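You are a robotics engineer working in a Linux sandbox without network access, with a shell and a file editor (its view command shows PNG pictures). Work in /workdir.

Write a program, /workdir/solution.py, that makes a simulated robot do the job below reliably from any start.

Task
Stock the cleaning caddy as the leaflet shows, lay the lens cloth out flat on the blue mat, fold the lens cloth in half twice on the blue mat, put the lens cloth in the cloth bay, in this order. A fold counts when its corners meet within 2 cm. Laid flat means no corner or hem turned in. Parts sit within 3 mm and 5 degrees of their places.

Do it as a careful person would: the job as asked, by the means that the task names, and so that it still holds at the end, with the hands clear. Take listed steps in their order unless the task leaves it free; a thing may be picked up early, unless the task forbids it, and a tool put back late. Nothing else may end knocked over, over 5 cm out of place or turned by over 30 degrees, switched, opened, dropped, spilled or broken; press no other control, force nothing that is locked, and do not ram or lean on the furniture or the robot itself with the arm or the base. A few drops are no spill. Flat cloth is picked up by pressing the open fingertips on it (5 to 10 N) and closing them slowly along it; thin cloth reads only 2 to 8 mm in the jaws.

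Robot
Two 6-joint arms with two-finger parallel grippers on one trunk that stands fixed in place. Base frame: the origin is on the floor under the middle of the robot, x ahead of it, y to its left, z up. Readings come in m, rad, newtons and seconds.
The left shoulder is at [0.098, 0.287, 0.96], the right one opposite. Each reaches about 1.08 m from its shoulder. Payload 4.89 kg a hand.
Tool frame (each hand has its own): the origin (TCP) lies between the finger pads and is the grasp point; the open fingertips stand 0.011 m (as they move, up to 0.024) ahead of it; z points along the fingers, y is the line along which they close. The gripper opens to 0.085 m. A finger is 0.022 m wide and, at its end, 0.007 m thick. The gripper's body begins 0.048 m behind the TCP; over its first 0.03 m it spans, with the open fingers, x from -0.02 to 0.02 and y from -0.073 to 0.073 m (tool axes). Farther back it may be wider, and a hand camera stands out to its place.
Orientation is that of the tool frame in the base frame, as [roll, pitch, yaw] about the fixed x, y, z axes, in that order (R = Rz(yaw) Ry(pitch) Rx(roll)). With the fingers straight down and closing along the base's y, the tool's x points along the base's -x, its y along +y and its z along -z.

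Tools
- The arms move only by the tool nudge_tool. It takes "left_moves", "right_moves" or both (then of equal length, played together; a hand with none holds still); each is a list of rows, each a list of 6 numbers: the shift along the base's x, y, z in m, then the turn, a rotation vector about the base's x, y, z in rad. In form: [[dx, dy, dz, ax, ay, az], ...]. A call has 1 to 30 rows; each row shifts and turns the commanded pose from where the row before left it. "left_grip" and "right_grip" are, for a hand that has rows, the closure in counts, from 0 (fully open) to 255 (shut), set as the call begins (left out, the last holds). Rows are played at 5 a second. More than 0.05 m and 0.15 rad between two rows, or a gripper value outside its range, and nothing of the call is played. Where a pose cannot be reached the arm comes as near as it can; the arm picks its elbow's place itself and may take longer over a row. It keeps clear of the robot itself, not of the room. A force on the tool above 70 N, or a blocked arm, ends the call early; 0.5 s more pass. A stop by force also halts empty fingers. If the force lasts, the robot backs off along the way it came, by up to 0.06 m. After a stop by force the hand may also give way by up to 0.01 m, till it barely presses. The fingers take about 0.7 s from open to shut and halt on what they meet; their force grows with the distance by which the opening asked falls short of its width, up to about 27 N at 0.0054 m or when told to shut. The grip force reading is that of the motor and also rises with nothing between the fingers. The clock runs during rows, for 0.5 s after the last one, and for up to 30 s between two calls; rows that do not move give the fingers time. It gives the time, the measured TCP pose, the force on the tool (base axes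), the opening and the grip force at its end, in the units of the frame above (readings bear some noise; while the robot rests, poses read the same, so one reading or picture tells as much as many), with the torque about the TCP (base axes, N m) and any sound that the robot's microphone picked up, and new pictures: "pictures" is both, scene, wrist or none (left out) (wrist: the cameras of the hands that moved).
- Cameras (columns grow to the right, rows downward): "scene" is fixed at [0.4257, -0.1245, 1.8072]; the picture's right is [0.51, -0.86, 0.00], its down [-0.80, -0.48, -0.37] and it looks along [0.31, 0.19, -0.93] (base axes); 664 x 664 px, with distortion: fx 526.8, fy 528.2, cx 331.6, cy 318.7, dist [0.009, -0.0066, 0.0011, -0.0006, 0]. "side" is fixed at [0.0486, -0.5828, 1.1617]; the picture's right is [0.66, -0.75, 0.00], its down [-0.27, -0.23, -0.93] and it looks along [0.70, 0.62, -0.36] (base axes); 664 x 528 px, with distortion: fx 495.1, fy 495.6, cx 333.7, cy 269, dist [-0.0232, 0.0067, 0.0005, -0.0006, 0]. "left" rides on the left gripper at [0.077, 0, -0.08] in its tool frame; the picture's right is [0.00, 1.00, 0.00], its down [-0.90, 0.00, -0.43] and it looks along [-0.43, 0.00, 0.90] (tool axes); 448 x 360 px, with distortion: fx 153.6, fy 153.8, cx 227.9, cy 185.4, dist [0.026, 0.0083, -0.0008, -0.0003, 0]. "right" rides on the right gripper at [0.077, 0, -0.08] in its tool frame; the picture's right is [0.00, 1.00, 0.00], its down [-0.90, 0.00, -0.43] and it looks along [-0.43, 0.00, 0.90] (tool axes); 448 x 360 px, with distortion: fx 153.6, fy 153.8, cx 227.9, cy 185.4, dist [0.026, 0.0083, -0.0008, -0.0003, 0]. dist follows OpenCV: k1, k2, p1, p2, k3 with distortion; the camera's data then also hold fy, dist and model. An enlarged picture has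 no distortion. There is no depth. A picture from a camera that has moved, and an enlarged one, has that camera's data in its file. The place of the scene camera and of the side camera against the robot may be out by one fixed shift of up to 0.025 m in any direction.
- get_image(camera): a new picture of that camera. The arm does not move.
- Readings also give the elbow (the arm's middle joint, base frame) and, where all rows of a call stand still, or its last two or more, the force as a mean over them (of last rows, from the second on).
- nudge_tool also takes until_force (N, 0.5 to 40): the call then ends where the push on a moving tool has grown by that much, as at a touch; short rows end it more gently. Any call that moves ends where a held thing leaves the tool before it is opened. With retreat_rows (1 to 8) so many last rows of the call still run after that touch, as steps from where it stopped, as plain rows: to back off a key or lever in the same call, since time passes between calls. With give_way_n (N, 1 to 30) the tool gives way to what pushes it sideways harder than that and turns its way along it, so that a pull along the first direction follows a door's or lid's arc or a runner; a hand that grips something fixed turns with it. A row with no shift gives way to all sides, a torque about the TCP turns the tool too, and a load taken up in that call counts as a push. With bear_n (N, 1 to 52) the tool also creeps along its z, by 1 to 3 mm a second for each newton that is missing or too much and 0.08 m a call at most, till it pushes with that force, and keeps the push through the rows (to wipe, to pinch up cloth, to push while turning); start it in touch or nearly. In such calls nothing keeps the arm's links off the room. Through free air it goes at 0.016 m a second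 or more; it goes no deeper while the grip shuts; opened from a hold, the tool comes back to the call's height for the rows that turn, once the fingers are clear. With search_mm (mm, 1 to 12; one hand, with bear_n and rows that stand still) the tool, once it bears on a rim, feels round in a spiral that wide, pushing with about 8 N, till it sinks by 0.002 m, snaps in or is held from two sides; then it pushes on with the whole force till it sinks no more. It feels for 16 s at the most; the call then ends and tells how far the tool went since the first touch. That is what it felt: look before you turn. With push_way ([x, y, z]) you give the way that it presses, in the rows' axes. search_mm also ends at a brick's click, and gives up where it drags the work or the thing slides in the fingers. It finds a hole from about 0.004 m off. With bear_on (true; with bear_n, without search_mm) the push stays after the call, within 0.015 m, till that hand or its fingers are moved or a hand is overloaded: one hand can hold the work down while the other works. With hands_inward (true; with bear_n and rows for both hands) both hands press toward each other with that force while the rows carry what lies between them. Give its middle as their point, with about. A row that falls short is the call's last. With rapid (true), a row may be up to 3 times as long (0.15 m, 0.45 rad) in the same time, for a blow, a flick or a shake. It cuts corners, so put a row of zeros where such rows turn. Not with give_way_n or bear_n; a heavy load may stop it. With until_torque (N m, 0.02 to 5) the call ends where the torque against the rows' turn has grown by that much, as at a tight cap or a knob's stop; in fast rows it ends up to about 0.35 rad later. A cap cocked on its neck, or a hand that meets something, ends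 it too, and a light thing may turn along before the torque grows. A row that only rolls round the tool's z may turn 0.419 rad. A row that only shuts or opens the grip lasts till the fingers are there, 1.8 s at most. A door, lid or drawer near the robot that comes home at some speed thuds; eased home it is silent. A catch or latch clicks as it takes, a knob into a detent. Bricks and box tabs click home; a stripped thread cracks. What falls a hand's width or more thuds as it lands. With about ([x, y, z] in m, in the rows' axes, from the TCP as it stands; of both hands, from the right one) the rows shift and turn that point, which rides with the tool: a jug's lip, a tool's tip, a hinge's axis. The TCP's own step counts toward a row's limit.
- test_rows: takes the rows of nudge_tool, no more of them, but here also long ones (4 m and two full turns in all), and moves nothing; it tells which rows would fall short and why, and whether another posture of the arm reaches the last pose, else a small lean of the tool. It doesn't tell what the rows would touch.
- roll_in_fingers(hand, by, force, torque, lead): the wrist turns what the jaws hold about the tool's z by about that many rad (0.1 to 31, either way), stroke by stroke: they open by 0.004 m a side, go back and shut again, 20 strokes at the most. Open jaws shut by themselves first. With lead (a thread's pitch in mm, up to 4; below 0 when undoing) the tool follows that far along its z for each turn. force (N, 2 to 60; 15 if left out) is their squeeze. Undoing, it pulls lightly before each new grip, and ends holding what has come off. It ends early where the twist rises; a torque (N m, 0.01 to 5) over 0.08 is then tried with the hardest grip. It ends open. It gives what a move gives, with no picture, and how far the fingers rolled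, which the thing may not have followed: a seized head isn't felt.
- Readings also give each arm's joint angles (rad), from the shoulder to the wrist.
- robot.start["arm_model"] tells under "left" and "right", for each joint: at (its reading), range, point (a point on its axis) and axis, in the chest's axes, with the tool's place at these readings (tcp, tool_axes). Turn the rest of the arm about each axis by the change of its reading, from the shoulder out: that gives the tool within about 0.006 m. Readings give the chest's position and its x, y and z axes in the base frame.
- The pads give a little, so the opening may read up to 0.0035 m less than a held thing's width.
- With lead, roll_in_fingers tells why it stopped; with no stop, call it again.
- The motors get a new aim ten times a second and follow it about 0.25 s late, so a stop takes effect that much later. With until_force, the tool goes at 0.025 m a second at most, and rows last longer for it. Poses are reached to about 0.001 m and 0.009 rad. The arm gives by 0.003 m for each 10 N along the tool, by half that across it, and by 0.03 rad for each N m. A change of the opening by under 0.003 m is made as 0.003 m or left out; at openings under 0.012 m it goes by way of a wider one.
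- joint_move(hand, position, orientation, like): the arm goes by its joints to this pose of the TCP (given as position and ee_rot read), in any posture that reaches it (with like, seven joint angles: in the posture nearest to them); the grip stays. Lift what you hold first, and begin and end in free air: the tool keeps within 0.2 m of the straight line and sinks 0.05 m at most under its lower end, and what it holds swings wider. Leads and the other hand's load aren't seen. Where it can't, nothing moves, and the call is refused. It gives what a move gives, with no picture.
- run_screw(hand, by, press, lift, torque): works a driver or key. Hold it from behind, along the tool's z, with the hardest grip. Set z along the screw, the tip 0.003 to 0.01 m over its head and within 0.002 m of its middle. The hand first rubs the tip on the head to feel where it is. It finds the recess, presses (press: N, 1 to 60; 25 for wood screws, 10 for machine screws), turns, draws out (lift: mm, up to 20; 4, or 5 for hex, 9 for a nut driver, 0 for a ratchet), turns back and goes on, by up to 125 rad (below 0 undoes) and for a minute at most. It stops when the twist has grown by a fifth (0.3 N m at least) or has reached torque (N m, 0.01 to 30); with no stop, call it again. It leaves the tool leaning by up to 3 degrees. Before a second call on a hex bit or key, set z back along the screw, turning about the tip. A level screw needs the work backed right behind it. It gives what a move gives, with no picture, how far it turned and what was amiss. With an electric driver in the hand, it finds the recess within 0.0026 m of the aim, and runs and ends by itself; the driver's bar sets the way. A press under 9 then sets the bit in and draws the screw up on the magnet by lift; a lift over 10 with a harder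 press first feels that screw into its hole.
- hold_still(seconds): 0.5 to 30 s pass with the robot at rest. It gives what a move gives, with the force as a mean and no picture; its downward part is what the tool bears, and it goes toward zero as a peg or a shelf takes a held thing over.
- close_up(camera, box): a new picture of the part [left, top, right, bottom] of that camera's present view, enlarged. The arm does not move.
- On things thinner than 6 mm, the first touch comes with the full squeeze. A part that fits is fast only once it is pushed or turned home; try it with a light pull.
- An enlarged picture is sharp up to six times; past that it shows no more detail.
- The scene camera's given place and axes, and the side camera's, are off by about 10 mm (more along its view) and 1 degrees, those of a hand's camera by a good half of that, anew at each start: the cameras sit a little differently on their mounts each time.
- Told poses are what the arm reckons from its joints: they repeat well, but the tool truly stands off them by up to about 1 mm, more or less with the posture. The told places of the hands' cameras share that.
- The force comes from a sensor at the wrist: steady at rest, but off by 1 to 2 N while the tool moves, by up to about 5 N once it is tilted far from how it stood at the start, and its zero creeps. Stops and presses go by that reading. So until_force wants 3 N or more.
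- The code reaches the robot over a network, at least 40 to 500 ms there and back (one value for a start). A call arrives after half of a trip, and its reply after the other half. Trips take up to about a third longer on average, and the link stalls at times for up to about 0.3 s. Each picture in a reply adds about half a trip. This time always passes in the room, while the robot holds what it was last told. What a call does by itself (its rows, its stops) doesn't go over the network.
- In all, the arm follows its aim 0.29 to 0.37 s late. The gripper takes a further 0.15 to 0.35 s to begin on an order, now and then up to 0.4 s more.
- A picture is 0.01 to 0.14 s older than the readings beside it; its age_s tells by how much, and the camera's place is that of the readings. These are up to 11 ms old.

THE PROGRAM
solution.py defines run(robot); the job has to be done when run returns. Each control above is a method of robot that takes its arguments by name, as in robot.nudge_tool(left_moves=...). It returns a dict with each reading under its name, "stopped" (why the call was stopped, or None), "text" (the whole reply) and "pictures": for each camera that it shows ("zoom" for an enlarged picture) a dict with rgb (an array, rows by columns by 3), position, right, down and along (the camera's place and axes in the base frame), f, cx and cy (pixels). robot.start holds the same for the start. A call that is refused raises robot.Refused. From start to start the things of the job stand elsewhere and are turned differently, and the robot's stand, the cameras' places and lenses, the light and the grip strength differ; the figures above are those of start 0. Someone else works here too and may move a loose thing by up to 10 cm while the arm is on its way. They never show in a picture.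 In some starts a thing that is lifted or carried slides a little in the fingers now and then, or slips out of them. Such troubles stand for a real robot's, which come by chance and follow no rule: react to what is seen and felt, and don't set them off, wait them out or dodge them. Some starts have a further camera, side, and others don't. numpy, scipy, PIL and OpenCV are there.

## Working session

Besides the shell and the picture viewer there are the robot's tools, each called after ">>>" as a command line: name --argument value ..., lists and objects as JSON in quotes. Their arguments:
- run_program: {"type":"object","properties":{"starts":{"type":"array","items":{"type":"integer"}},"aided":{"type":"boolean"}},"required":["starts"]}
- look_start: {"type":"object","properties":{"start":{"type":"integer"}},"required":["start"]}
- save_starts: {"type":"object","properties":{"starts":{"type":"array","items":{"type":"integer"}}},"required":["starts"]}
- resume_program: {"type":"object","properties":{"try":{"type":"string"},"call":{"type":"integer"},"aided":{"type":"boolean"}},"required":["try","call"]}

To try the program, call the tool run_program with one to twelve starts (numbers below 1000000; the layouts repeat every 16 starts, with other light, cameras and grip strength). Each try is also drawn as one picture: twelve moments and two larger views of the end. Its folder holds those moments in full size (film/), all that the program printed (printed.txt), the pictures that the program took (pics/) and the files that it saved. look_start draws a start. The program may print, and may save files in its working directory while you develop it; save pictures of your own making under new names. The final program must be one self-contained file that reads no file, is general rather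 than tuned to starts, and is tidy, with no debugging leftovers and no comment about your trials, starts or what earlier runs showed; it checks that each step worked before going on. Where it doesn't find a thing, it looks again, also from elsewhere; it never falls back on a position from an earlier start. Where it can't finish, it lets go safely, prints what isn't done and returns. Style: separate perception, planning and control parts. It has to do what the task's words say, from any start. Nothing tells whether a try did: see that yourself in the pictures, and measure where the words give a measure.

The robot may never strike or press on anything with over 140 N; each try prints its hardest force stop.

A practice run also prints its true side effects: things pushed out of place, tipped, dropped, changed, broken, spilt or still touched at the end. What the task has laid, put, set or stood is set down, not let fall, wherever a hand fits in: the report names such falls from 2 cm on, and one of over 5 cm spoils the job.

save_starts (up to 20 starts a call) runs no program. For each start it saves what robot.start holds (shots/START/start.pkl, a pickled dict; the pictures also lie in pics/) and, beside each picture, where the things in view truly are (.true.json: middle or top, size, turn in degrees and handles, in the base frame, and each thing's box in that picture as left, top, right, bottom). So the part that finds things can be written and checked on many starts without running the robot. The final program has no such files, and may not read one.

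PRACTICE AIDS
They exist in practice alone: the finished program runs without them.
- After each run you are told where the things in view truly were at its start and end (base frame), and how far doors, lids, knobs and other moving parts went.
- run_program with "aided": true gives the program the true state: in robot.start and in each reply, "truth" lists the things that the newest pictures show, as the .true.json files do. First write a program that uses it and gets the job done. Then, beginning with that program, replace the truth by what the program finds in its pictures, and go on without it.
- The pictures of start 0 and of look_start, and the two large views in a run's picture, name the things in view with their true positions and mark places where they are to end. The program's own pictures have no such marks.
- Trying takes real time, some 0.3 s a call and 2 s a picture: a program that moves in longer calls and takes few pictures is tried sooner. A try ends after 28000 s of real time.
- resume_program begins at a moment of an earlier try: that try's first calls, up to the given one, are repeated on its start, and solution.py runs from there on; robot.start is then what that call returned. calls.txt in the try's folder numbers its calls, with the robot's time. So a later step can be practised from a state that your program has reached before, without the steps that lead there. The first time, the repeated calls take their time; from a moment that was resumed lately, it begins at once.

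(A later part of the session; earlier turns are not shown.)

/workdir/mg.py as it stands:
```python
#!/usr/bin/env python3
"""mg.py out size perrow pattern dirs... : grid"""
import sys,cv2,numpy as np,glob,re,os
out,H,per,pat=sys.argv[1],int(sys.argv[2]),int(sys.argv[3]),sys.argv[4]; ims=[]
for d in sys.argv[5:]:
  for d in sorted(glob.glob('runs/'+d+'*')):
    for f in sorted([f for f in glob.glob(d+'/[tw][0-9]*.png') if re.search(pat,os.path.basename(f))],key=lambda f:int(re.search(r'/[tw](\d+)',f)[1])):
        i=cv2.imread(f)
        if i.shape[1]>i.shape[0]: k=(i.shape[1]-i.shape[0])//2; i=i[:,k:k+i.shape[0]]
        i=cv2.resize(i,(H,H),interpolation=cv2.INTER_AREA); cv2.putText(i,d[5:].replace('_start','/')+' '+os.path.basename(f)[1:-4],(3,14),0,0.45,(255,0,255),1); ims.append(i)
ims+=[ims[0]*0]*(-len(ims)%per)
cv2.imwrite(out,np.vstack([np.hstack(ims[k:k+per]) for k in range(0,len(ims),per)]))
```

>>> run_program --starts '[1,17,33,49,14,30,46,2,18,34,62,12]' --aided true

```text
start 1: the program ran to its end; ended at 334 s after 186 calls; force stops 0; side effects: cc cleaner on the floor; cc rinse on the floor; cc swabs on the floor; cc brush on the floor; cc loupe on the floor; cc tissue on the floor; picture: runs/040_start1/film.png
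truly, at the start (base frame, m): cleaning caddy middle [0.748, -0.5, 0.755], turned 2.0 degrees; lens cleaner bottle middle [0.803, 0.126, 0.786], turned 124.0 degrees; rinse bottle middle [0.762, 0.287, 0.786], turned 41.0 degrees; air blower middle [0.738, 0.406, 0.801], turned -100.0 degrees; swab tube middle [0.842, 0.359, 0.782], turned -139.0 degrees; lens brush middle [0.694, 0.305, 0.787], turned 165.0 degrees; loupe middle [0.661, 0.241, 0.767], turned -180.0 degrees; lens tissue pack middle [0.66, 0.157, 0.776], turned -102.0 degrees; lens cloth middle [0.906, 0.209, 0.747], its own corners [[0.894, 0.301, 0.756], [0.889, 0.083, 0.741], [0.914, 0.247, 0.744], [0.916, 0.154, 0.757]], 35% lying open; blue mat top [0.818, -0.125, 0.742], turned -90.0 degrees; cloth bay top [0.75, -0.566, 0.744], turned 2.0 degrees
truly, at the end (base frame, m): cleaning caddy middle [0.748, -0.5, 0.755], turned 2.0 degrees; lens cleaner bottle middle [0.434, 0.037, 0.018], turned 162.0 degrees; rinse bottle middle [0.313, 0.616, 0.018], turned 8.0 degrees; air blower middle [0.738, 0.406, 0.801], turned -100.0 degrees; swab tube middle [0.599, 0.78, 0.015], turned 163.0 degrees; lens brush middle [0.702, 0.323, 0.012], turned -174.0 degrees; loupe middle [0.498, 0.7, 0.021], turned 8.0 degrees; lens tissue pack middle [0.411, -0.25, 0.028], turned 81.0 degrees; lens cloth middle [0.777, -0.055, 0.753], its own corners [[0.827, -0.132, 0.755], [0.833, -0.114, 0.743], [0.845, -0.126, 0.743], [0.827, -0.129, 0.75]], 23% lying open; blue mat top [0.818, -0.125, 0.742], turned -90.0 degrees; cloth bay top [0.75, -0.566, 0.744], turned 2.0 degrees

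start 17: the program ran to its end; ended at 351 s after 189 calls; force stops 0; side effects: cc cleaner on the floor; cc rinse on the floor; cc swabs on the floor; cc brush on the floor; cc loupe on the floor; cc tissue on the floor; picture: runs/040_start17/film.png
truly, at the start (base frame, m): cleaning caddy middle [0.748, -0.5, 0.755], turned 2.0 degrees; lens cleaner bottle middle [0.803, 0.126, 0.786], turned 124.0 degrees; rinse bottle middle [0.762, 0.287, 0.786], turned 41.0 degrees; air blower middle [0.738, 0.406, 0.801], turned -100.0 degrees; swab tube middle [0.842, 0.359, 0.782], turned -139.0 degrees; lens brush middle [0.694, 0.305, 0.787], turned 165.0 degrees; loupe middle [0.661, 0.241, 0.767], turned -180.0 degrees; lens tissue pack middle [0.66, 0.157, 0.776], turned -102.0 degrees; lens cloth middle [0.906, 0.209, 0.747], its own corners [[0.894, 0.301, 0.756], [0.889, 0.083, 0.741], [0.914, 0.247, 0.744], [0.916, 0.154, 0.757]], 35% lying open; blue mat top [0.818, -0.125, 0.742], turned -90.0 degrees; cloth bay top [0.75, -0.566, 0.744], turned 2.0 degrees
truly, at the end (base frame, m): cleaning caddy middle [0.748, -0.5, 0.755], turned 2.0 degrees; lens cleaner bottle middle [0.499, 0.115, 0.018], turned -162.0 degrees; rinse bottle middle [0.48, 0.337, 0.046], turned 29.0 degrees; air blower middle [0.738, 0.406, 0.801], turned -100.0 degrees; swab tube middle [0.466, 0.463, 0.015], turned -166.0 degrees; lens brush middle [0.415, 0.305, 0.012], turned 114.0 degrees; loupe middle [0.48, 0.291, 0.027], turned -178.0 degrees; lens tissue pack middle [0.481, 0.206, 0.036], turned -112.0 degrees; lens cloth middle [0.791, -0.047, 0.752], its own corners [[0.828, -0.139, 0.759], [0.857, -0.105, 0.752], [0.832, -0.142, 0.743], [0.838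, -0.132, 0.751]], 25% lying open; blue mat top [0.818, -0.125, 0.742], turned -90.0 degrees; cloth bay top [0.75, -0.566, 0.744], turned 2.0 degrees

start 33: the program ran to its end; ended at 354 s after 169 calls; force stops 0; side effects: cc cleaner on the floor; cc rinse on the floor; cc swabs on the floor; cc brush on the floor; cc loupe on the floor; cc tissue on the floor; picture: runs/040_start33/film.png
truly, at the start (base frame, m): cleaning caddy middle [0.748, -0.5, 0.755], turned 2.0 degrees; lens cleaner bottle middle [0.803, 0.126, 0.786], turned 124.0 degrees; rinse bottle middle [0.762, 0.287, 0.786], turned 41.0 degrees; air blower middle [0.738, 0.406, 0.801], turned -100.0 degrees; swab tube middle [0.842, 0.359, 0.782], turned -139.0 degrees; lens brush middle [0.694, 0.305, 0.787], turned 165.0 degrees; loupe middle [0.661, 0.241, 0.767], turned -180.0 degrees; lens tissue pack middle [0.66, 0.157, 0.776], turned -102.0 degrees; lens cloth middle [0.906, 0.209, 0.747], its own corners [[0.894, 0.301, 0.756], [0.889, 0.083, 0.741], [0.914, 0.247, 0.744], [0.916, 0.154, 0.757]], 35% lying open; blue mat top [0.818, -0.125, 0.742], turned -90.0 degrees; cloth bay top [0.75, -0.566, 0.744], turned 2.0 degrees
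truly, at the end (base frame, m): cleaning caddy middle [0.748, -0.5, 0.755], turned 2.0 degrees; lens cleaner bottle middle [0.546, 0.075, 0.018], turned -147.0 degrees; rinse bottle middle [-0.011, 0.318, 0.018], turned -171.0 degrees; air blower middle [0.738, 0.406, 0.801], turned -100.0 degrees; swab tube middle [0.64, 0.411, 0.015], turned 96.0 degrees; lens brush middle [0.58, 0.09, 0.012], turned -160.0 degrees; loupe middle [0.481, 0.292, 0.027], turned -177.0 degrees; lens tissue pack middle [0.48, 0.206, 0.036], turned -112.0 degrees; lens cloth middle [0.794, -0.13, 0.744], its own corners [[0.958, 0.018, 0.744], [0.93, -0.271, 0.754], [0.655, -0.27, 0.744], [0.67, 0.026, 0.743]], 96% lying open; blue mat top [0.818, -0.125, 0.742], turned -90.0 degrees; cloth bay top [0.75, -0.566, 0.744], turned 2.0 degrees

start 49: the program ran to its end; ended at 353 s after 165 calls; force stops 0; side effects: cc cleaner on the floor; cc swabs on the floor; cc brush on the floor; cc loupe on the floor; cc tissue on the floor; cc cloth is still touched; picture: runs/040_start49/film.png
truly, at the start (base frame, m): cleaning caddy middle [0.748, -0.5, 0.755], turned 2.0 degrees; lens cleaner bottle middle [0.803, 0.126, 0.786], turned 124.0 degrees; rinse bottle middle [0.762, 0.287, 0.786], turned 41.0 degrees; air blower middle [0.738, 0.406, 0.801], turned -100.0 degrees; swab tube middle [0.842, 0.359, 0.782], turned -139.0 degrees; lens brush middle [0.694, 0.305, 0.787], turned 165.0 degrees; loupe middle [0.661, 0.241, 0.767], turned -180.0 degrees; lens tissue pack middle [0.66, 0.157, 0.776], turned -102.0 degrees; lens cloth middle [0.906, 0.209, 0.747], its own corners [[0.894, 0.301, 0.756], [0.889, 0.083, 0.741], [0.914, 0.247, 0.744], [0.916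, 0.154, 0.757]], 35% lying open; blue mat top [0.818, -0.125, 0.742], turned -90.0 degrees; cloth bay top [0.75, -0.566, 0.744], turned 2.0 degrees
truly, at the end (base frame, m): cleaning caddy middle [0.748, -0.5, 0.755], turned 2.0 degrees; lens cleaner bottle middle [0.563, 0.258, 0.018], turned 135.0 degrees; rinse bottle middle [0.658, 0.287, 0.758], turned 104.0 degrees; air blower middle [0.738, 0.406, 0.801], turned -100.0 degrees; swab tube middle [0.604, 0.036, 0.015], turned 143.0 degrees; lens brush middle [0.497, 0.289, 0.012], turned -162.0 degrees; loupe middle [0.472, 0.251, 0.027], turned 171.0 degrees; lens tissue pack middle [0.426, 0.08, 0.011], turned 77.0 degrees; lens cloth middle [0.796, 0.012, 0.757], its own corners [[0.867, -0.026, 0.751], [0.687, 0.067, 0.769], [0.816, -0.058, 0.744], [0.785, -0.095, 0.777]], 23% lying open; blue mat top [0.818, -0.125, 0.742], turned -90.0 degrees; cloth bay top [0.75, -0.566, 0.744], turned 2.0 degrees; leaflet middle [1.146, -0.141, 0.873], turned -93.0 degrees

start 14: the program ran to its end; ended at 351 s after 198 calls; force stops 0; side effects: cc cleaner on the floor; cc rinse on the floor; cc blower on the floor; cc swabs on the floor; cc loupe on the floor; cc tissue on the floor; picture: runs/040_start14/film.png
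truly, at the start (base frame, m): cleaning caddy middle [0.79, -0.414, 0.755], turned 96.0 degrees; lens cleaner bottle middle [0.714, 0.153, 0.786], turned -45.0 degrees; rinse bottle middle [0.643, 0.147, 0.786], turned -80.0 degrees; air blower middle [0.799, 0.206, 0.801], turned -88.0 degrees; swab tube middle [0.646, 0.393, 0.782], turned -19.0 degrees; lens brush middle [0.775, 0.454, 0.787], turned 88.0 degrees; loupe middle [0.757, 0.372, 0.767], turned 134.0 degrees; lens tissue pack middle [0.684, 0.22, 0.776], turned -158.0 degrees; lens cloth middle [0.906, 0.259, 0.747], its own corners [[0.894, 0.351, 0.756], [0.889, 0.133, 0.741], [0.914, 0.297, 0.744], [0.916, 0.204, 0.757]], 35% lying open; blue mat top [0.818, -0.075, 0.742], turned -90.0 degrees; cloth bay top [0.855, -0.406, 0.744], turned 96.0 degrees
truly, at the end (base frame, m): cleaning caddy middle [0.79, -0.414, 0.755], turned 96.0 degrees; lens cleaner bottle middle [0.49, 0.145, 0.018], turned 11.0 degrees; rinse bottle middle [0.466, 0.508, 0.018], turned 2.0 degrees; air blower middle [0.719, 0.353, 0.024], turned -61.0 degrees; swab tube middle [0.434, 0.102, 0.015], turned 7.0 degrees; lens brush middle [0.775, 0.454, 0.787], turned 88.0 degrees; loupe middle [0.348, 0.584, 0.021], turned 35.0 degrees; lens tissue pack middle [0.481, 0.27, 0.036], turned -158.0 degrees; lens cloth middle [0.897, -0.012, 0.889], its own corners [[0.906, -0.094, 0.844], [0.901, -0.07, 0.808], [0.902, -0.08, 0.801], [0.9, -0.077, 0.834]], 8% lying open; blue mat top [0.818, -0.075, 0.742], turned -90.0 degrees; cloth bay top [0.855, -0.406, 0.744], turned 96.0 degrees; leaflet middle [1.152, -0.174, 0.873], turned -84.0 degrees

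start 30: the program ran to its end; ended at 330 s after 185 calls; force stops 0; side effects: cc cleaner on the floor; cc rinse on the floor; cc blower on the floor; cc swabs on the floor; cc loupe on the floor; cc tissue on the floor; picture: runs/040_start30/film.png
truly, at the start (base frame, m): cleaning caddy middle [0.79, -0.413, 0.755], turned 96.0 degrees; lens cleaner bottle middle [0.713, 0.153, 0.786], turned -45.0 degrees; rinse bottle middle [0.643, 0.147, 0.786], turned -80.0 degrees; air blower middle [0.799, 0.206, 0.801], turned -88.0 degrees; swab tube middle [0.646, 0.393, 0.782], turned -19.0 degrees; lens brush middle [0.775, 0.454, 0.787], turned 88.0 degrees; loupe middle [0.757, 0.372, 0.767], turned 134.0 degrees; lens tissue pack middle [0.684, 0.22, 0.776], turned -158.0 degrees; lens cloth middle [0.906, 0.26, 0.747], its own corners [[0.894, 0.352, 0.756], [0.889, 0.134, 0.741], [0.914, 0.298, 0.744], [0.916, 0.205, 0.757]], 35% lying open; blue mat top [0.818, -0.075, 0.742], turned -90.0 degrees; cloth bay top [0.855, -0.406, 0.744], turned 96.0 degrees
truly, at the end (base frame, m): cleaning caddy middle [0.79, -0.413, 0.755], turned 96.0 degrees; lens cleaner bottle middle [0.481, 0.197, 0.046], turned -40.0 degrees; rinse bottle middle [0.508, 0.116, 0.018], turned 18.0 degrees; air blower middle [0.185, 0.332, 0.024], turned 153.0 degrees; swab tube middle [0.653, 0.461, 0.015], turned 33.0 degrees; lens brush middle [0.775, 0.454, 0.787], turned 88.0 degrees; loupe middle [0.37, 0.361, 0.027], turned 142.0 degrees; lens tissue pack middle [0.673, 0.368, 0.011], turned -60.0 degrees; lens cloth middle [0.81, 0.001, 0.753], its own corners [[0.839, -0.098, 0.745], [0.877, -0.055, 0.744], [0.898, -0.033, 0.743], [0.883, -0.051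, 0.752]], 26% lying open; blue mat top [0.818, -0.075, 0.742], turned -90.0 degrees; cloth bay top [0.855, -0.406, 0.744], turned 96.0 degrees

start 46: the program ran to its end; ended at 354 s after 169 calls; force stops 1, the hardest at 70 N; side effects: cc cleaner on the floor; cc rinse on the floor; cc blower on the floor; cc swabs on the floor; cc loupe on the floor; cc tissue on the floor; picture: runs/040_start46/film.png
truly, at the start (base frame, m): cleaning caddy middle [0.79, -0.414, 0.755], turned 96.0 degrees; lens cleaner bottle middle [0.714, 0.153, 0.786], turned -45.0 degrees; rinse bottle middle [0.643, 0.147, 0.786], turned -80.0 degrees; air blower middle [0.799, 0.206, 0.801], turned -88.0 degrees; swab tube middle [0.646, 0.393, 0.782], turned -19.0 degrees; lens brush middle [0.775, 0.454, 0.787], turned 88.0 degrees; loupe middle [0.757, 0.372, 0.767], turned 134.0 degrees; lens tissue pack middle [0.684, 0.22, 0.776], turned -158.0 degrees; lens cloth middle [0.906, 0.259, 0.747], its own corners [[0.894, 0.351, 0.756], [0.889, 0.133, 0.741], [0.914, 0.297, 0.744], [0.916, 0.204, 0.757]], 35% lying open; blue mat top [0.818, -0.075, 0.742], turned -90.0 degrees; cloth bay top [0.855, -0.406, 0.744], turned 96.0 degrees
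truly, at the end (base frame, m): cleaning caddy middle [0.79, -0.414, 0.755], turned 96.0 degrees; lens cleaner bottle middle [0.479, 0.203, 0.046], turned -45.0 degrees; rinse bottle middle [0.226, 0.193, 0.018], turned -96.0 degrees; air blower middle [0.328, -0.019, 0.024], turned 16.0 degrees; swab tube middle [0.646, 0.47, 0.015], turned 64.0 degrees; lens brush middle [0.775, 0.454, 0.787], turned 88.0 degrees; loupe middle [0.348, 0.44, 0.021], turned -69.0 degrees; lens tissue pack middle [0.478, 0.27, 0.036], turned -157.0 degrees; lens cloth middle [0.777, -0.008, 0.753], its own corners [[0.846, -0.09, 0.754], [0.865, -0.035, 0.746], [0.858, -0.062, 0.748], [0.859, -0.06, 0.749]], 25% lying open; blue mat top [0.818, -0.075, 0.742], turned -90.0 degrees; cloth bay top [0.855, -0.406, 0.744], turned 96.0 degrees

start 2: the program ran to its end; ended at 329 s after 187 calls; force stops 0; side effects: cc cleaner on the floor; cc rinse on the floor; cc swabs on the floor; cc loupe on the floor; cc tissue on the floor; picture: runs/040_start2/film.png
truly, at the start (base frame, m): cleaning caddy middle [0.825, -0.462, 0.755], turned 7.0 degrees; lens cleaner bottle middle [0.737, 0.232, 0.786], turned -125.0 degrees; rinse bottle middle [0.705, 0.131, 0.787], turned -165.0 degrees; air blower middle [0.877, 0.423, 0.801], turned 94.0 degrees; swab tube middle [0.677, 0.19, 0.782], turned 110.0 degrees; lens brush middle [0.914, 0.489, 0.787], turned 180.0 degrees; loupe middle [0.718, 0.394, 0.767], turned -62.0 degrees; lens tissue pack middle [0.818, 0.272, 0.776], turned 48.0 degrees; lens cloth middle [0.956, 0.259, 0.747], its own corners [[0.944, 0.351, 0.756], [0.939, 0.133, 0.741], [0.964, 0.297, 0.744], [0.966, 0.204, 0.757]], 35% lying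 open; blue mat top [0.868, -0.075, 0.742], turned -90.0 degrees; cloth bay top [0.834, -0.528, 0.744], turned 7.0 degrees
truly, at the end (base frame, m): cleaning caddy middle [0.825, -0.462, 0.755], turned 7.0 degrees; lens cleaner bottle middle [0.545, 0.344, 0.018], turned 139.0 degrees; rinse bottle middle [0.289, 0.515, 0.018], turned 139.0 degrees; air blower middle [0.877, 0.423, 0.801], turned 94.0 degrees; swab tube middle [0.085, 0.62, 0.015], turned -155.0 degrees; lens brush middle [0.914, 0.489, 0.787], turned 180.0 degrees; loupe middle [0.518, 0.72, 0.021], turned -7.0 degrees; lens tissue pack middle [0.239, 0.296, 0.011], turned -69.0 degrees; lens cloth middle [0.866, 0.014, 0.756], its own corners [[0.901, -0.074, 0.745], [0.903, -0.057, 0.743], [0.925, -0.009, 0.743], [0.949, -0.014, 0.744]], 22% lying open; blue mat top [0.868, -0.075, 0.742], turned -90.0 degrees; cloth bay top [0.834, -0.528, 0.744], turned 7.0 degrees

start 18: the program ran to its end; ended at 355 s after 191 calls; force stops 0; side effects: cc cleaner on the floor; cc rinse on the floor; cc swabs on the floor; cc loupe on the floor; cc tissue on the floor; cc cloth is still touched; picture: runs/040_start18/film.png
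truly, at the start (base frame, m): cleaning caddy middle [0.825, -0.462, 0.755], turned 7.0 degrees; lens cleaner bottle middle [0.737, 0.232, 0.786], turned -125.0 degrees; rinse bottle middle [0.705, 0.131, 0.787], turned -165.0 degrees; air blower middle [0.877, 0.423, 0.801], turned 94.0 degrees; swab tube middle [0.677, 0.19, 0.782], turned 110.0 degrees; lens brush middle [0.914, 0.489, 0.787], turned 180.0 degrees; loupe middle [0.718, 0.394, 0.767], turned -62.0 degrees; lens tissue pack middle [0.818, 0.272, 0.776], turned 48.0 degrees; lens cloth middle [0.956, 0.259, 0.747], its own corners [[0.944, 0.351, 0.756], [0.939, 0.133, 0.741], [0.964, 0.297, 0.744], [0.966, 0.204, 0.757]], 35% lying open; blue mat top [0.868, -0.075, 0.742], turned -90.0 degrees; cloth bay top [0.834, -0.528, 0.744], turned 7.0 degrees
truly, at the end (base frame, m): cleaning caddy middle [0.825, -0.462, 0.755], turned 7.0 degrees; lens cleaner bottle middle [0.482, 0.211, 0.018], turned -179.0 degrees; rinse bottle middle [0.552, 0.259, 0.018], turned -2.0 degrees; air blower middle [0.877, 0.423, 0.801], turned 94.0 degrees; swab tube middle [0.386, 0.23, 0.015], turned 176.0 degrees; lens brush middle [0.914, 0.489, 0.787], turned 180.0 degrees; loupe middle [0.435, 0.803, 0.021], turned 7.0 degrees; lens tissue pack middle [0.29, 0.409, 0.011], turned -176.0 degrees; lens cloth middle [0.792, 0.031, 0.759], its own corners [[0.792, 0.004, 0.743], [0.736, -0.154, 0.749], [0.759, -0.019, 0.743], [0.799, 0.229, 0.774]], 40% lying open; blue mat top [0.868, -0.075, 0.742], turned -90.0 degrees; cloth bay top [0.834, -0.528, 0.744], turned 7.0 degrees

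start 34: the program ran to its end; ended at 351 s after 186 calls; force stops 0; side effects: cc cleaner on the floor; cc rinse on the floor; cc swabs on the floor; cc loupe on the floor; cc tissue on the floor; cc cloth is still touched; picture: runs/040_start34/film.png
truly, at the start (base frame, m): cleaning caddy middle [0.825, -0.462, 0.755], turned 7.0 degrees; lens cleaner bottle middle [0.737, 0.232, 0.786], turned -125.0 degrees; rinse bottle middle [0.705, 0.131, 0.787], turned -165.0 degrees; air blower middle [0.877, 0.423, 0.801], turned 94.0 degrees; swab tube middle [0.677, 0.19, 0.782], turned 110.0 degrees; lens brush middle [0.914, 0.489, 0.787], turned 180.0 degrees; loupe middle [0.718, 0.394, 0.767], turned -62.0 degrees; lens tissue pack middle [0.818, 0.272, 0.776], turned 48.0 degrees; lens cloth middle [0.956, 0.259, 0.747], its own corners [[0.944, 0.351, 0.756], [0.939, 0.133, 0.741], [0.964, 0.297, 0.744], [0.966, 0.204, 0.757]], 35% lying open; blue mat top [0.868, -0.075, 0.742], turned -90.0 degrees; cloth bay top [0.834, -0.528, 0.744], turned 7.0 degrees
truly, at the end (base frame, m): cleaning caddy middle [0.825, -0.462, 0.755], turned 7.0 degrees; lens cleaner bottle middle [0.491, 0.34, 0.018], turned -5.0 degrees; rinse bottle middle [0.526, 0.257, 0.018], turned -18.0 degrees; air blower middle [0.877, 0.423, 0.801], turned 94.0 degrees; swab tube middle [0.03, 0.551, 0.015], turned -40.0 degrees; lens brush middle [0.914, 0.489, 0.787], turned 180.0 degrees; loupe middle [0.343, 0.438, 0.021], turned -103.0 degrees; lens tissue pack middle [0.398, 0.346, 0.011], turned 80.0 degrees; lens cloth middle [0.794, 0.036, 0.76], its own corners [[0.813, 0.013, 0.743], [0.799, 0.25, 0.772], [0.831, 0.032, 0.743], [0.768, -0.158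, 0.743]], 44% lying open; blue mat top [0.868, -0.075, 0.742], turned -90.0 degrees; cloth bay top [0.834, -0.528, 0.744], turned 7.0 degrees; leaflet middle [1.195, -0.061, 0.873], turned -93.0 degrees

start 62: the program ran to its end; ended at 294 s after 174 calls; force stops 0; side effects: cc cleaner on the floor; cc rinse on the floor; cc blower on the floor; cc swabs on the floor; cc loupe on the floor; cc tissue on the floor; picture: runs/040_start62/film.png
truly, at the start (base frame, m): cleaning caddy middle [0.79, -0.413, 0.755], turned 96.0 degrees; lens cleaner bottle middle [0.713, 0.153, 0.786], turned -45.0 degrees; rinse bottle middle [0.643, 0.147, 0.786], turned -80.0 degrees; air blower middle [0.799, 0.206, 0.801], turned -88.0 degrees; swab tube middle [0.646, 0.393, 0.782], turned -19.0 degrees; lens brush middle [0.775, 0.454, 0.787], turned 88.0 degrees; loupe middle [0.757, 0.372, 0.767], turned 134.0 degrees; lens tissue pack middle [0.684, 0.22, 0.776], turned -158.0 degrees; lens cloth middle [0.906, 0.26, 0.747], its own corners [[0.894, 0.352, 0.756], [0.889, 0.134, 0.741], [0.914, 0.298, 0.744], [0.916, 0.205, 0.757]], 35% lying open; blue mat top [0.818, -0.075, 0.742], turned -90.0 degrees; cloth bay top [0.855, -0.406, 0.744], turned 96.0 degrees
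truly, at the end (base frame, m): cleaning caddy middle [0.79, -0.413, 0.755], turned 96.0 degrees; lens cleaner bottle middle [0.422, 0.223, 0.018], turned -130.0 degrees; rinse bottle middle [0.41, -0.042, 0.018], turned -123.0 degrees; air blower middle [0.903, 0.47, 0.024], turned 154.0 degrees; swab tube middle [0.398, 0.151, 0.015], turned -59.0 degrees; lens brush middle [0.775, 0.454, 0.787], turned 88.0 degrees; loupe middle [0.433, 0.63, 0.021], turned -168.0 degrees; lens tissue pack middle [0.499, 0.241, 0.011], turned -140.0 degrees; lens cloth middle [0.812, 0.008, 0.75], its own corners [[0.896, -0.062, 0.756], [0.868, -0.053, 0.758], [0.88, -0.041, 0.765], [0.885, -0.051, 0.743]], 25% lying open; blue mat top [0.818, -0.075, 0.742], turned -90.0 degrees; cloth bay top [0.855, -0.406, 0.744], turned 96.0 degrees

start 12: the program ran to its end; ended at 354 s after 189 calls; force stops 0; side effects: cc cleaner on the floor; cc rinse on the floor; cc blower on the floor; cc swabs on the floor; cc brush on the floor; cc tissue on the floor; picture: runs/040_start12/film.png
truly, at the start (base frame, m): cleaning caddy middle [0.827, -0.33, 0.756], turned 19.0 degrees; lens cleaner bottle middle [0.735, 0.273, 0.786], turned 102.0 degrees; rinse bottle middle [0.644, 0.27, 0.786], turned -166.0 degrees; air blower middle [0.669, 0.445, 0.801], turned 72.0 degrees; swab tube middle [0.622, 0.335, 0.782], turned 141.0 degrees; lens brush middle [0.695, 0.374, 0.787], turned -179.0 degrees; loupe middle [0.676, 0.564, 0.767], turned 49.0 degrees; lens tissue pack middle [0.753, 0.347, 0.776], turned 173.0 degrees; lens cloth middle [0.907, 0.359, 0.747], its own corners [[0.894, 0.451, 0.756], [0.889, 0.233, 0.741], [0.914, 0.397, 0.744], [0.916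, 0.304, 0.757]], 35% lying open; blue mat top [0.818, 0.025, 0.742], turned -90.0 degrees; cloth bay top [0.849, -0.392, 0.745], turned 19.0 degrees
truly, at the end (base frame, m): cleaning caddy middle [0.827, -0.33, 0.756], turned 19.0 degrees; lens cleaner bottle middle [0.771, 0.536, 0.018], turned 180.0 degrees; rinse bottle middle [0.572, 0.162, 0.018], turned -38.0 degrees; air blower middle [0.569, 0.058, 0.024], turned 12.0 degrees; swab tube middle [0.4, 0.642, 0.015], turned -164.0 degrees; lens brush middle [-0.011, 0.495, 0.012], turned 162.0 degrees; loupe middle [0.676, 0.564, 0.767], turned 49.0 degrees; lens tissue pack middle [0.403, 0.345, 0.011], turned 125.0 degrees; lens cloth middle [0.741, 0.172, 0.755], its own corners [[0.787, 0.035, 0.743], [0.718, 0.232, 0.741], [0.739, 0.198, 0.743], [0.804, 0.014, 0.743]], 35% lying open; blue mat top [0.818, 0.025, 0.742], turned -90.0 degrees; cloth bay top [0.849, -0.392, 0.745], turned 19.0 degrees
```

```bash
cd /workdir; for n in 1 17 33 49 14 30 46 2 18 34 62 12; do echo "== $n"; grep -E '^GAP (f1|f2|hang)|VARIANT|^PINCH \[[0-9., ]*\]$| r1 |overhang|TROUB|taut|tail|stopped' runs/040_start$n/log.txt | sed 's/near err.*//; s/chords.*flat/flat/'; done 2>&1 | cut -c1-130
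```

```text
== 1
taut 0.290 [0.0019, 0.0015]
[88 167] r1 spread 0.952 open 1.0 flat True
GAP r1   D-A (-301  -2  -9) C-B (-301  -3  -2)
GAP f1   D-A (  5   5   9) C-B (  1  -2   0)
   overhang [0.0101 0.0119] 
GAP f2   rel B: C (  5  -8   1) D (  9  -1   7) A ( 10  -5  14) zB 1 max xy 11 xyz 18
VARIANT {}
PINCH [0.003, 0.0046]
GAP hang rel B: C ( 16 -21  22) D ( 21  -2  20) A ( 29  -6  24) zB 65 max xy 30 xyz 38
GAP f2   rel B: C ( -9 -27   0) D (-12 -10   6) A (-13 -14  12) zB 1 max xy 28 xyz 28
VARIANT {'th': 1.0, 'ins': 0.035, 'w3': 0.035, 'dz3': -0.001}
PINCH [0.0027, 0.0042]
GAP hang rel B: C ( -3 -16   1) D ( 13 -12  26) A ( 19 -24  35) zB 52 max xy 31 xyz 46
GAP f2   rel B: C (  6 -16   0) D ( -9 -17   6) A ( -8 -22  12) zB 1 max xy 23 xyz 26
VARIANT {'ins': 0.042, 'w3': 0.05, 'dz3': -0.001}
PINCH [0.0046, 0.0068]
GAP hang rel B: C (  2  -8 -12) D ( 18 -13  12) A ( 25 -20  18) zB 112 max xy 32 xyz 40
GAP f2   rel B: C ( 12 -12   0) D ( -6 -15   7) A ( -6 -18  12) zB 1 max xy 19 xyz 22
== 17
taut 0.290 [0.0024, 0.002]
[92 182] r1 spread 0.940 open 0.99 flat True
GAP r1   D-A (-296   5 -12) C-B (-301  -2  -2)
GAP f1   D-A (  3   0   5) C-B (  2  -6  -6)
   overhang [0.0112 0.0122] 
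GAP f2   rel B: C (  1 -12  -4) D (  7  -3  12) A (  4  -5  16) zB 5 max xy 12 xyz 21
VARIANT {'dz3': -0.002}
PINCH [0.0032, 0.0048]
GAP hang rel B: C ( -1  -7  -5) D ( 24   8 -13) A ( 28   0  -4) zB 99 max xy 30 xyz 30
GAP f2   rel B: C (  0 -24   0) D (  8  -9   6) A (  4 -13  12) zB 1 max xy 24 xyz 24
VARIANT {'slice': 0.013, 'dz3': -0.001}
   [156 294] stopped: stopped in row 8 (left hand): the arm was blocked (hand on the other arm); the commanded pose is now
PINCH [0.0041, 0.0044]
GAP hang rel B: C ( -3 -23   3) D ( 17 -12   1) A ( 23 -16  10) zB 94 max xy 28 xyz 30
GAP f2   rel B: C ( -9 -32  -3) D ( -4 -19   6) A (-10 -23  10) zB 4 max xy 33 xyz 33
VARIANT {'lift3': 0.012, 'dz3': -0.001, 'ins': 0.035}
PINCH [0.0024, 0.0083]
GAP hang rel B: C (-27 -29  40) D ( -4 -21  34) A ( 16 -22  41) zB 73 max xy 44 xyz 56
TROUBLE time
== 33
taut 0.289 [0.0027, 0.0024]
[117 243] r1 spread 0.900 open 0.94 flat False
GAP r1   D-A (-299  -6  -6) C-B (-273   1  -8)
[135 279] r1 spread 0.933 open 0.99 flat False
GAP r1   D-A (-289  -5   0) C-B (-276  -4 -11)
[153 314] r1 spread 0.910 open 0.96 flat False
GAP r1   D-A (-287  -5  -1) C-B (-283  -8  -5)
TROUBLE time
== 49
   [20 29] stopped: stopped in row 4 (left hand): the held thing left the tool; the commanded pose is now the measured o
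taut 0.281 [0.0011, 0.0011]
   [85 166] stopped: stopped in row 21 (left hand): the held thing left the tool; the commanded pose is now the measured 
follow stopped in row 21 (left hand): the held thing left the tool;
PINCH [0.0021]
PINCH [0.0032]
tail [ 0.8685 -0.1357  0.7448] 0.3334845156707047
tail [ 0.7638 -0.1476  0.7448] 0.32283652894790693
   [143 298] stopped: stopped in row 2 (right hand): the held thing left the tool; the commanded pose is now the measured 
TROUBLE time
== 14
taut 0.289 [0.0019, 0.0019]
[109 204] r1 spread 0.940 open 0.98 flat True
GAP r1   D-A (-302  -1   0) C-B (-289  -6   0)
   [115 214] stopped: stopped in row 1 (left hand): the held thing left the tool; the commanded pose is now the measured o
GAP f1   D-A (  6  11   1) C-B (  2  10  -3)
   overhang [0.0079 0.0117] 
GAP f2   rel B: C (  2   0   1) D (  6   7   7) A (  3  -2  13) zB 1 max xy 9 xyz 13
VARIANT {'ins': 0.042, 'w3': 0.05, 'dz3': -0.001}
PINCH [0.0035, 0.0051]
GAP hang rel B: C (  2  -2  -8) D ( 15  -1  15) A ( 17 -10  19) zB 60 max xy 20 xyz 32
GAP f2   rel B: C ( -5  -9   0) D (-15  -9   6) A (-19 -16  10) zB 4 max xy 25 xyz 27
VARIANT {}
PINCH [0.0035, 0.0026]
GAP hang rel B: C (  1  -8  -8) D ( 11 -12  16) A ( 13 -15  20) zB 44 max xy 20 xyz 31
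GAP f2   rel B: C (  8  -5   1) D (  4  -4   9) A ( -2 -13  13) zB 1 max xy 13 xyz 18
VARIANT {'th': 1.0, 'ins': 0.035, 'w3': 0.035, 'dz3': -0.001}
PINCH [0.0035, 0.0038]
TROUBLE time
== 30
taut 0.290 [0.0025, 0.002]
[89 159] r1 spread 0.939 open 1.0 flat True
GAP r1   D-A (-294   5 -14) C-B (-301   0  -3)
GAP f1   D-A (  9   6   7) C-B (  3  17   0)
   overhang [0.0076 0.0112] 
GAP f2   rel B: C (  6   0   2) D (  3   0  11) A (  5  -4  20) zB 1 max xy 6 xyz 21
VARIANT {'slice': 0.013, 'dz3': -0.001}
PINCH [0.004, 0.0045]
GAP hang rel B: C ( -9  -9  17) D ( 17  -7  18) A ( 26 -12  19) zB 58 max xy 35 xyz 35
GAP f2   rel B: C (-19 -19  -5) D ( -8  -9   2) A ( -7 -14   8) zB 6 max xy 27 xyz 27
VARIANT {'th': 0.6, 'ins': 0.025, 'w3': 0.045, 'dz3': -0.001}
PINCH [0.0045, 0.0105]
GAP hang rel B: C (  8  16  -8) D ( 14   7  10) A ( 23 -30  50) zB 61 max xy 48 xyz 76
GAP f2   rel B: C ( 20  21   0) D (  2   5   8) A (-40 -36   6) zB 2 max xy 83 xyz 83
VARIANT {'ins': 0.042, 'w3': 0.05, 'dz3': -0.001}
PINCH [0.0032, 0.0025]
GAP f2   rel B: C ( 21  22  -1) D (  6   4   8) A (-38 -43   1) zB 2 max xy 88 xyz 88
== 46
   [26 47] stopped: stopped in row 6 (left hand): the force on the tool passed its limit at 70 N (the readings are from 
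taut 0.290 [0.0025, 0.0022]
[88 180] r1 spread 0.943 open 0.99 flat True
GAP r1   D-A (-294   7 -17) C-B (-302   0   3)
GAP f1   D-A (  7   0   7) C-B ( -2  -1   6)
   overhang [0.0168 0.0155] 
GAP f2   rel B: C (  0  -3   6) D (  5   1  12) A (  5   2  20) zB 1 max xy 7 xyz 21
VARIANT {'lift3': 0.012, 'dz3': -0.001, 'ins': 0.035}
PINCH [0.0032, 0.0036]
GAP hang rel B: C ( -2 -13  14) D ( 11 -11  13) A ( 19 -16  19) zB 66 max xy 25 xyz 31
GAP f2   rel B: C (  3 -18   5) D ( -2 -23  10) A ( -5 -29  16) zB 1 max xy 29 xyz 33
VARIANT {'ins': 0.042, 'w3': 0.05, 'dz3': -0.001}
PINCH [0.0061, 0.0101]
GAP hang rel B: C (  8 -28  20) D ( 17 -23  23) A ( 42 -52  42) zB 64 max xy 67 xyz 79
GAP f2   rel B: C ( -7 -27   2) D ( -6 -25   3) A (-19 -55   8) zB 4 max xy 58 xyz 59
VARIANT {'slice': 0.013, 'dz3': -0.001}
TROUBLE time
== 2
taut 0.291 [0.0021, 0.0016]
[92 167] r1 spread 0.939 open 0.99 flat True
GAP r1   D-A (-295   9 -13) C-B (-299   4  -2)
GAP f1   D-A (  6  -3   4) C-B (  3   1   7)
   overhang [0.0075 0.0096] 
GAP f2   rel B: C (  3  -8   0) D ( 12   5  14) A (  7   4  19) zB 1 max xy 16 xyz 23
VARIANT {'th': 1.0, 'ins': 0.035, 'w3': 0.035, 'dz3': -0.001}
PINCH [0.0032, 0.0044]
GAP hang rel B: C (  7  -5  -2) D ( 31  -8  26) A ( 31   8  33) zB 50 max xy 32 xyz 46
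GAP f2   rel B: C (  8  -7   4) D ( -8  -5  15) A (-10   6  11) zB 1 max xy 22 xyz 23
VARIANT {'slice': 0.013, 'dz3': -0.001}
PINCH [0.0037, 0.0097]
GAP hang rel B: C ( -3  33 -39) D ( 16  25 -18) A ( 28 -26  52) zB 66 max xy 67 xyz 113
GAP f2   rel B: C ( 19  45  -2) D ( 33  27  -2) A (-20 -26   5) zB 3 max xy 81 xyz 81
VARIANT {'th': 0.6, 'ins': 0.025, 'w3': 0.045, 'dz3': -0.001}
PINCH [0.0032, 0.0]
GAP f2   rel B: C ( 22  48   0) D ( 46  43   1) A ( -2 -17   2) zB 1 max xy 77 xyz 77
== 18
taut 0.288 [0.0017, 0.002]
[92 155] r1 spread 0.933 open 0.99 flat True
GAP r1   D-A (-301 -18   0) C-B (-296 -17   0)
tail [ 0.739  -0.0717  0.7445] 0.30173543371227746
tail [ 0.7437 -0.0522  0.7445] 0.28093532083170986
tail [ 0.7358 -0.1506  0.7445] 0.3792083822604323
TROUBLE time
== 34
taut 0.290 [0.0021, 0.0021]
[84 145] r1 spread 0.950 open 1.0 flat True
GAP r1   D-A (-296 -22   0) C-B (-297 -16  -2)
[102 177] r1 spread 0.921 open 0.98 flat True
GAP r1   D-A (-289 -13   1) C-B (-291  -6  -2)
tail [ 0.8621 -0.1537  0.7437] 0.38379945157916906
tail [ 0.7678 -0.1552  0.7437] 0.38145988788792984
TROUBLE time
== 62
PINCH [0.0029]
tail [ 0.7951 -0.1062  0.7448] 0.33456658895916586
tail [ 0.7624 -0.1422  0.7448] 0.3680292905100197
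[115 195] r1 spread 0.830 open 0.87 flat False
GAP r1   D-A (257  21   0) C-B (269 -84  14)
[133 225] r1 spread 0.950 open 1.0 flat True
GAP r1   D-A (290   7  -3) C-B (287   6   5)
GAP f1   D-A ( -7   7 -11) C-B ( -3  19  -4)
   overhang [0.0193 0.0038] 
GAP f2   rel B: C ( 12  12   7) D ( 17   2 -15) A ( 28  -9  -2) zB 16 max xy 29 xyz 29
== 12
tail [0.7176 0.0018 0.7434] 0.32558433216545496
tail [ 0.8538 -0.0259  0.7434] 0.3667484576568263
[114 222] r1 spread 0.867 open 0.91 flat False
GAP r1   D-A (282  32   0) C-B (294  22   2)
[132 256] r1 spread 0.933 open 0.99 flat True
GAP r1   D-A (282   9   1) C-B (288   8   3)
GAP f1   D-A (-13   3  -9) C-B ( -2  38  -2)
   overhang [ 0.0199 -0.0014] 
GAP f1   D-A (-13   3  -9) C-B ( -2  38  -2)
   overhang [ 0.0199 -0.0013] 
GAP f1   D-A (-13   3  -9) C-B ( -2  38  -2)
   overhang [ 0.0199 -0.0013] 
GAP f1   D-A (-13   3  -9) C-B ( -2  38  -2)
GAP f1   D-A (-13   3  -9) C-B ( -2  38  -2)
PINCH [0.0]
GAP f1   D-A (-11  -2  -8) C-B ( -2  38  -2)
PINCH [0.0023]
TROUBLE time
```

```bash
cd /workdir && python3 mg.py v/a.png 190 10 '^t.*(f1|f2|r1|x).png' 040
```

```text
(no output)
```

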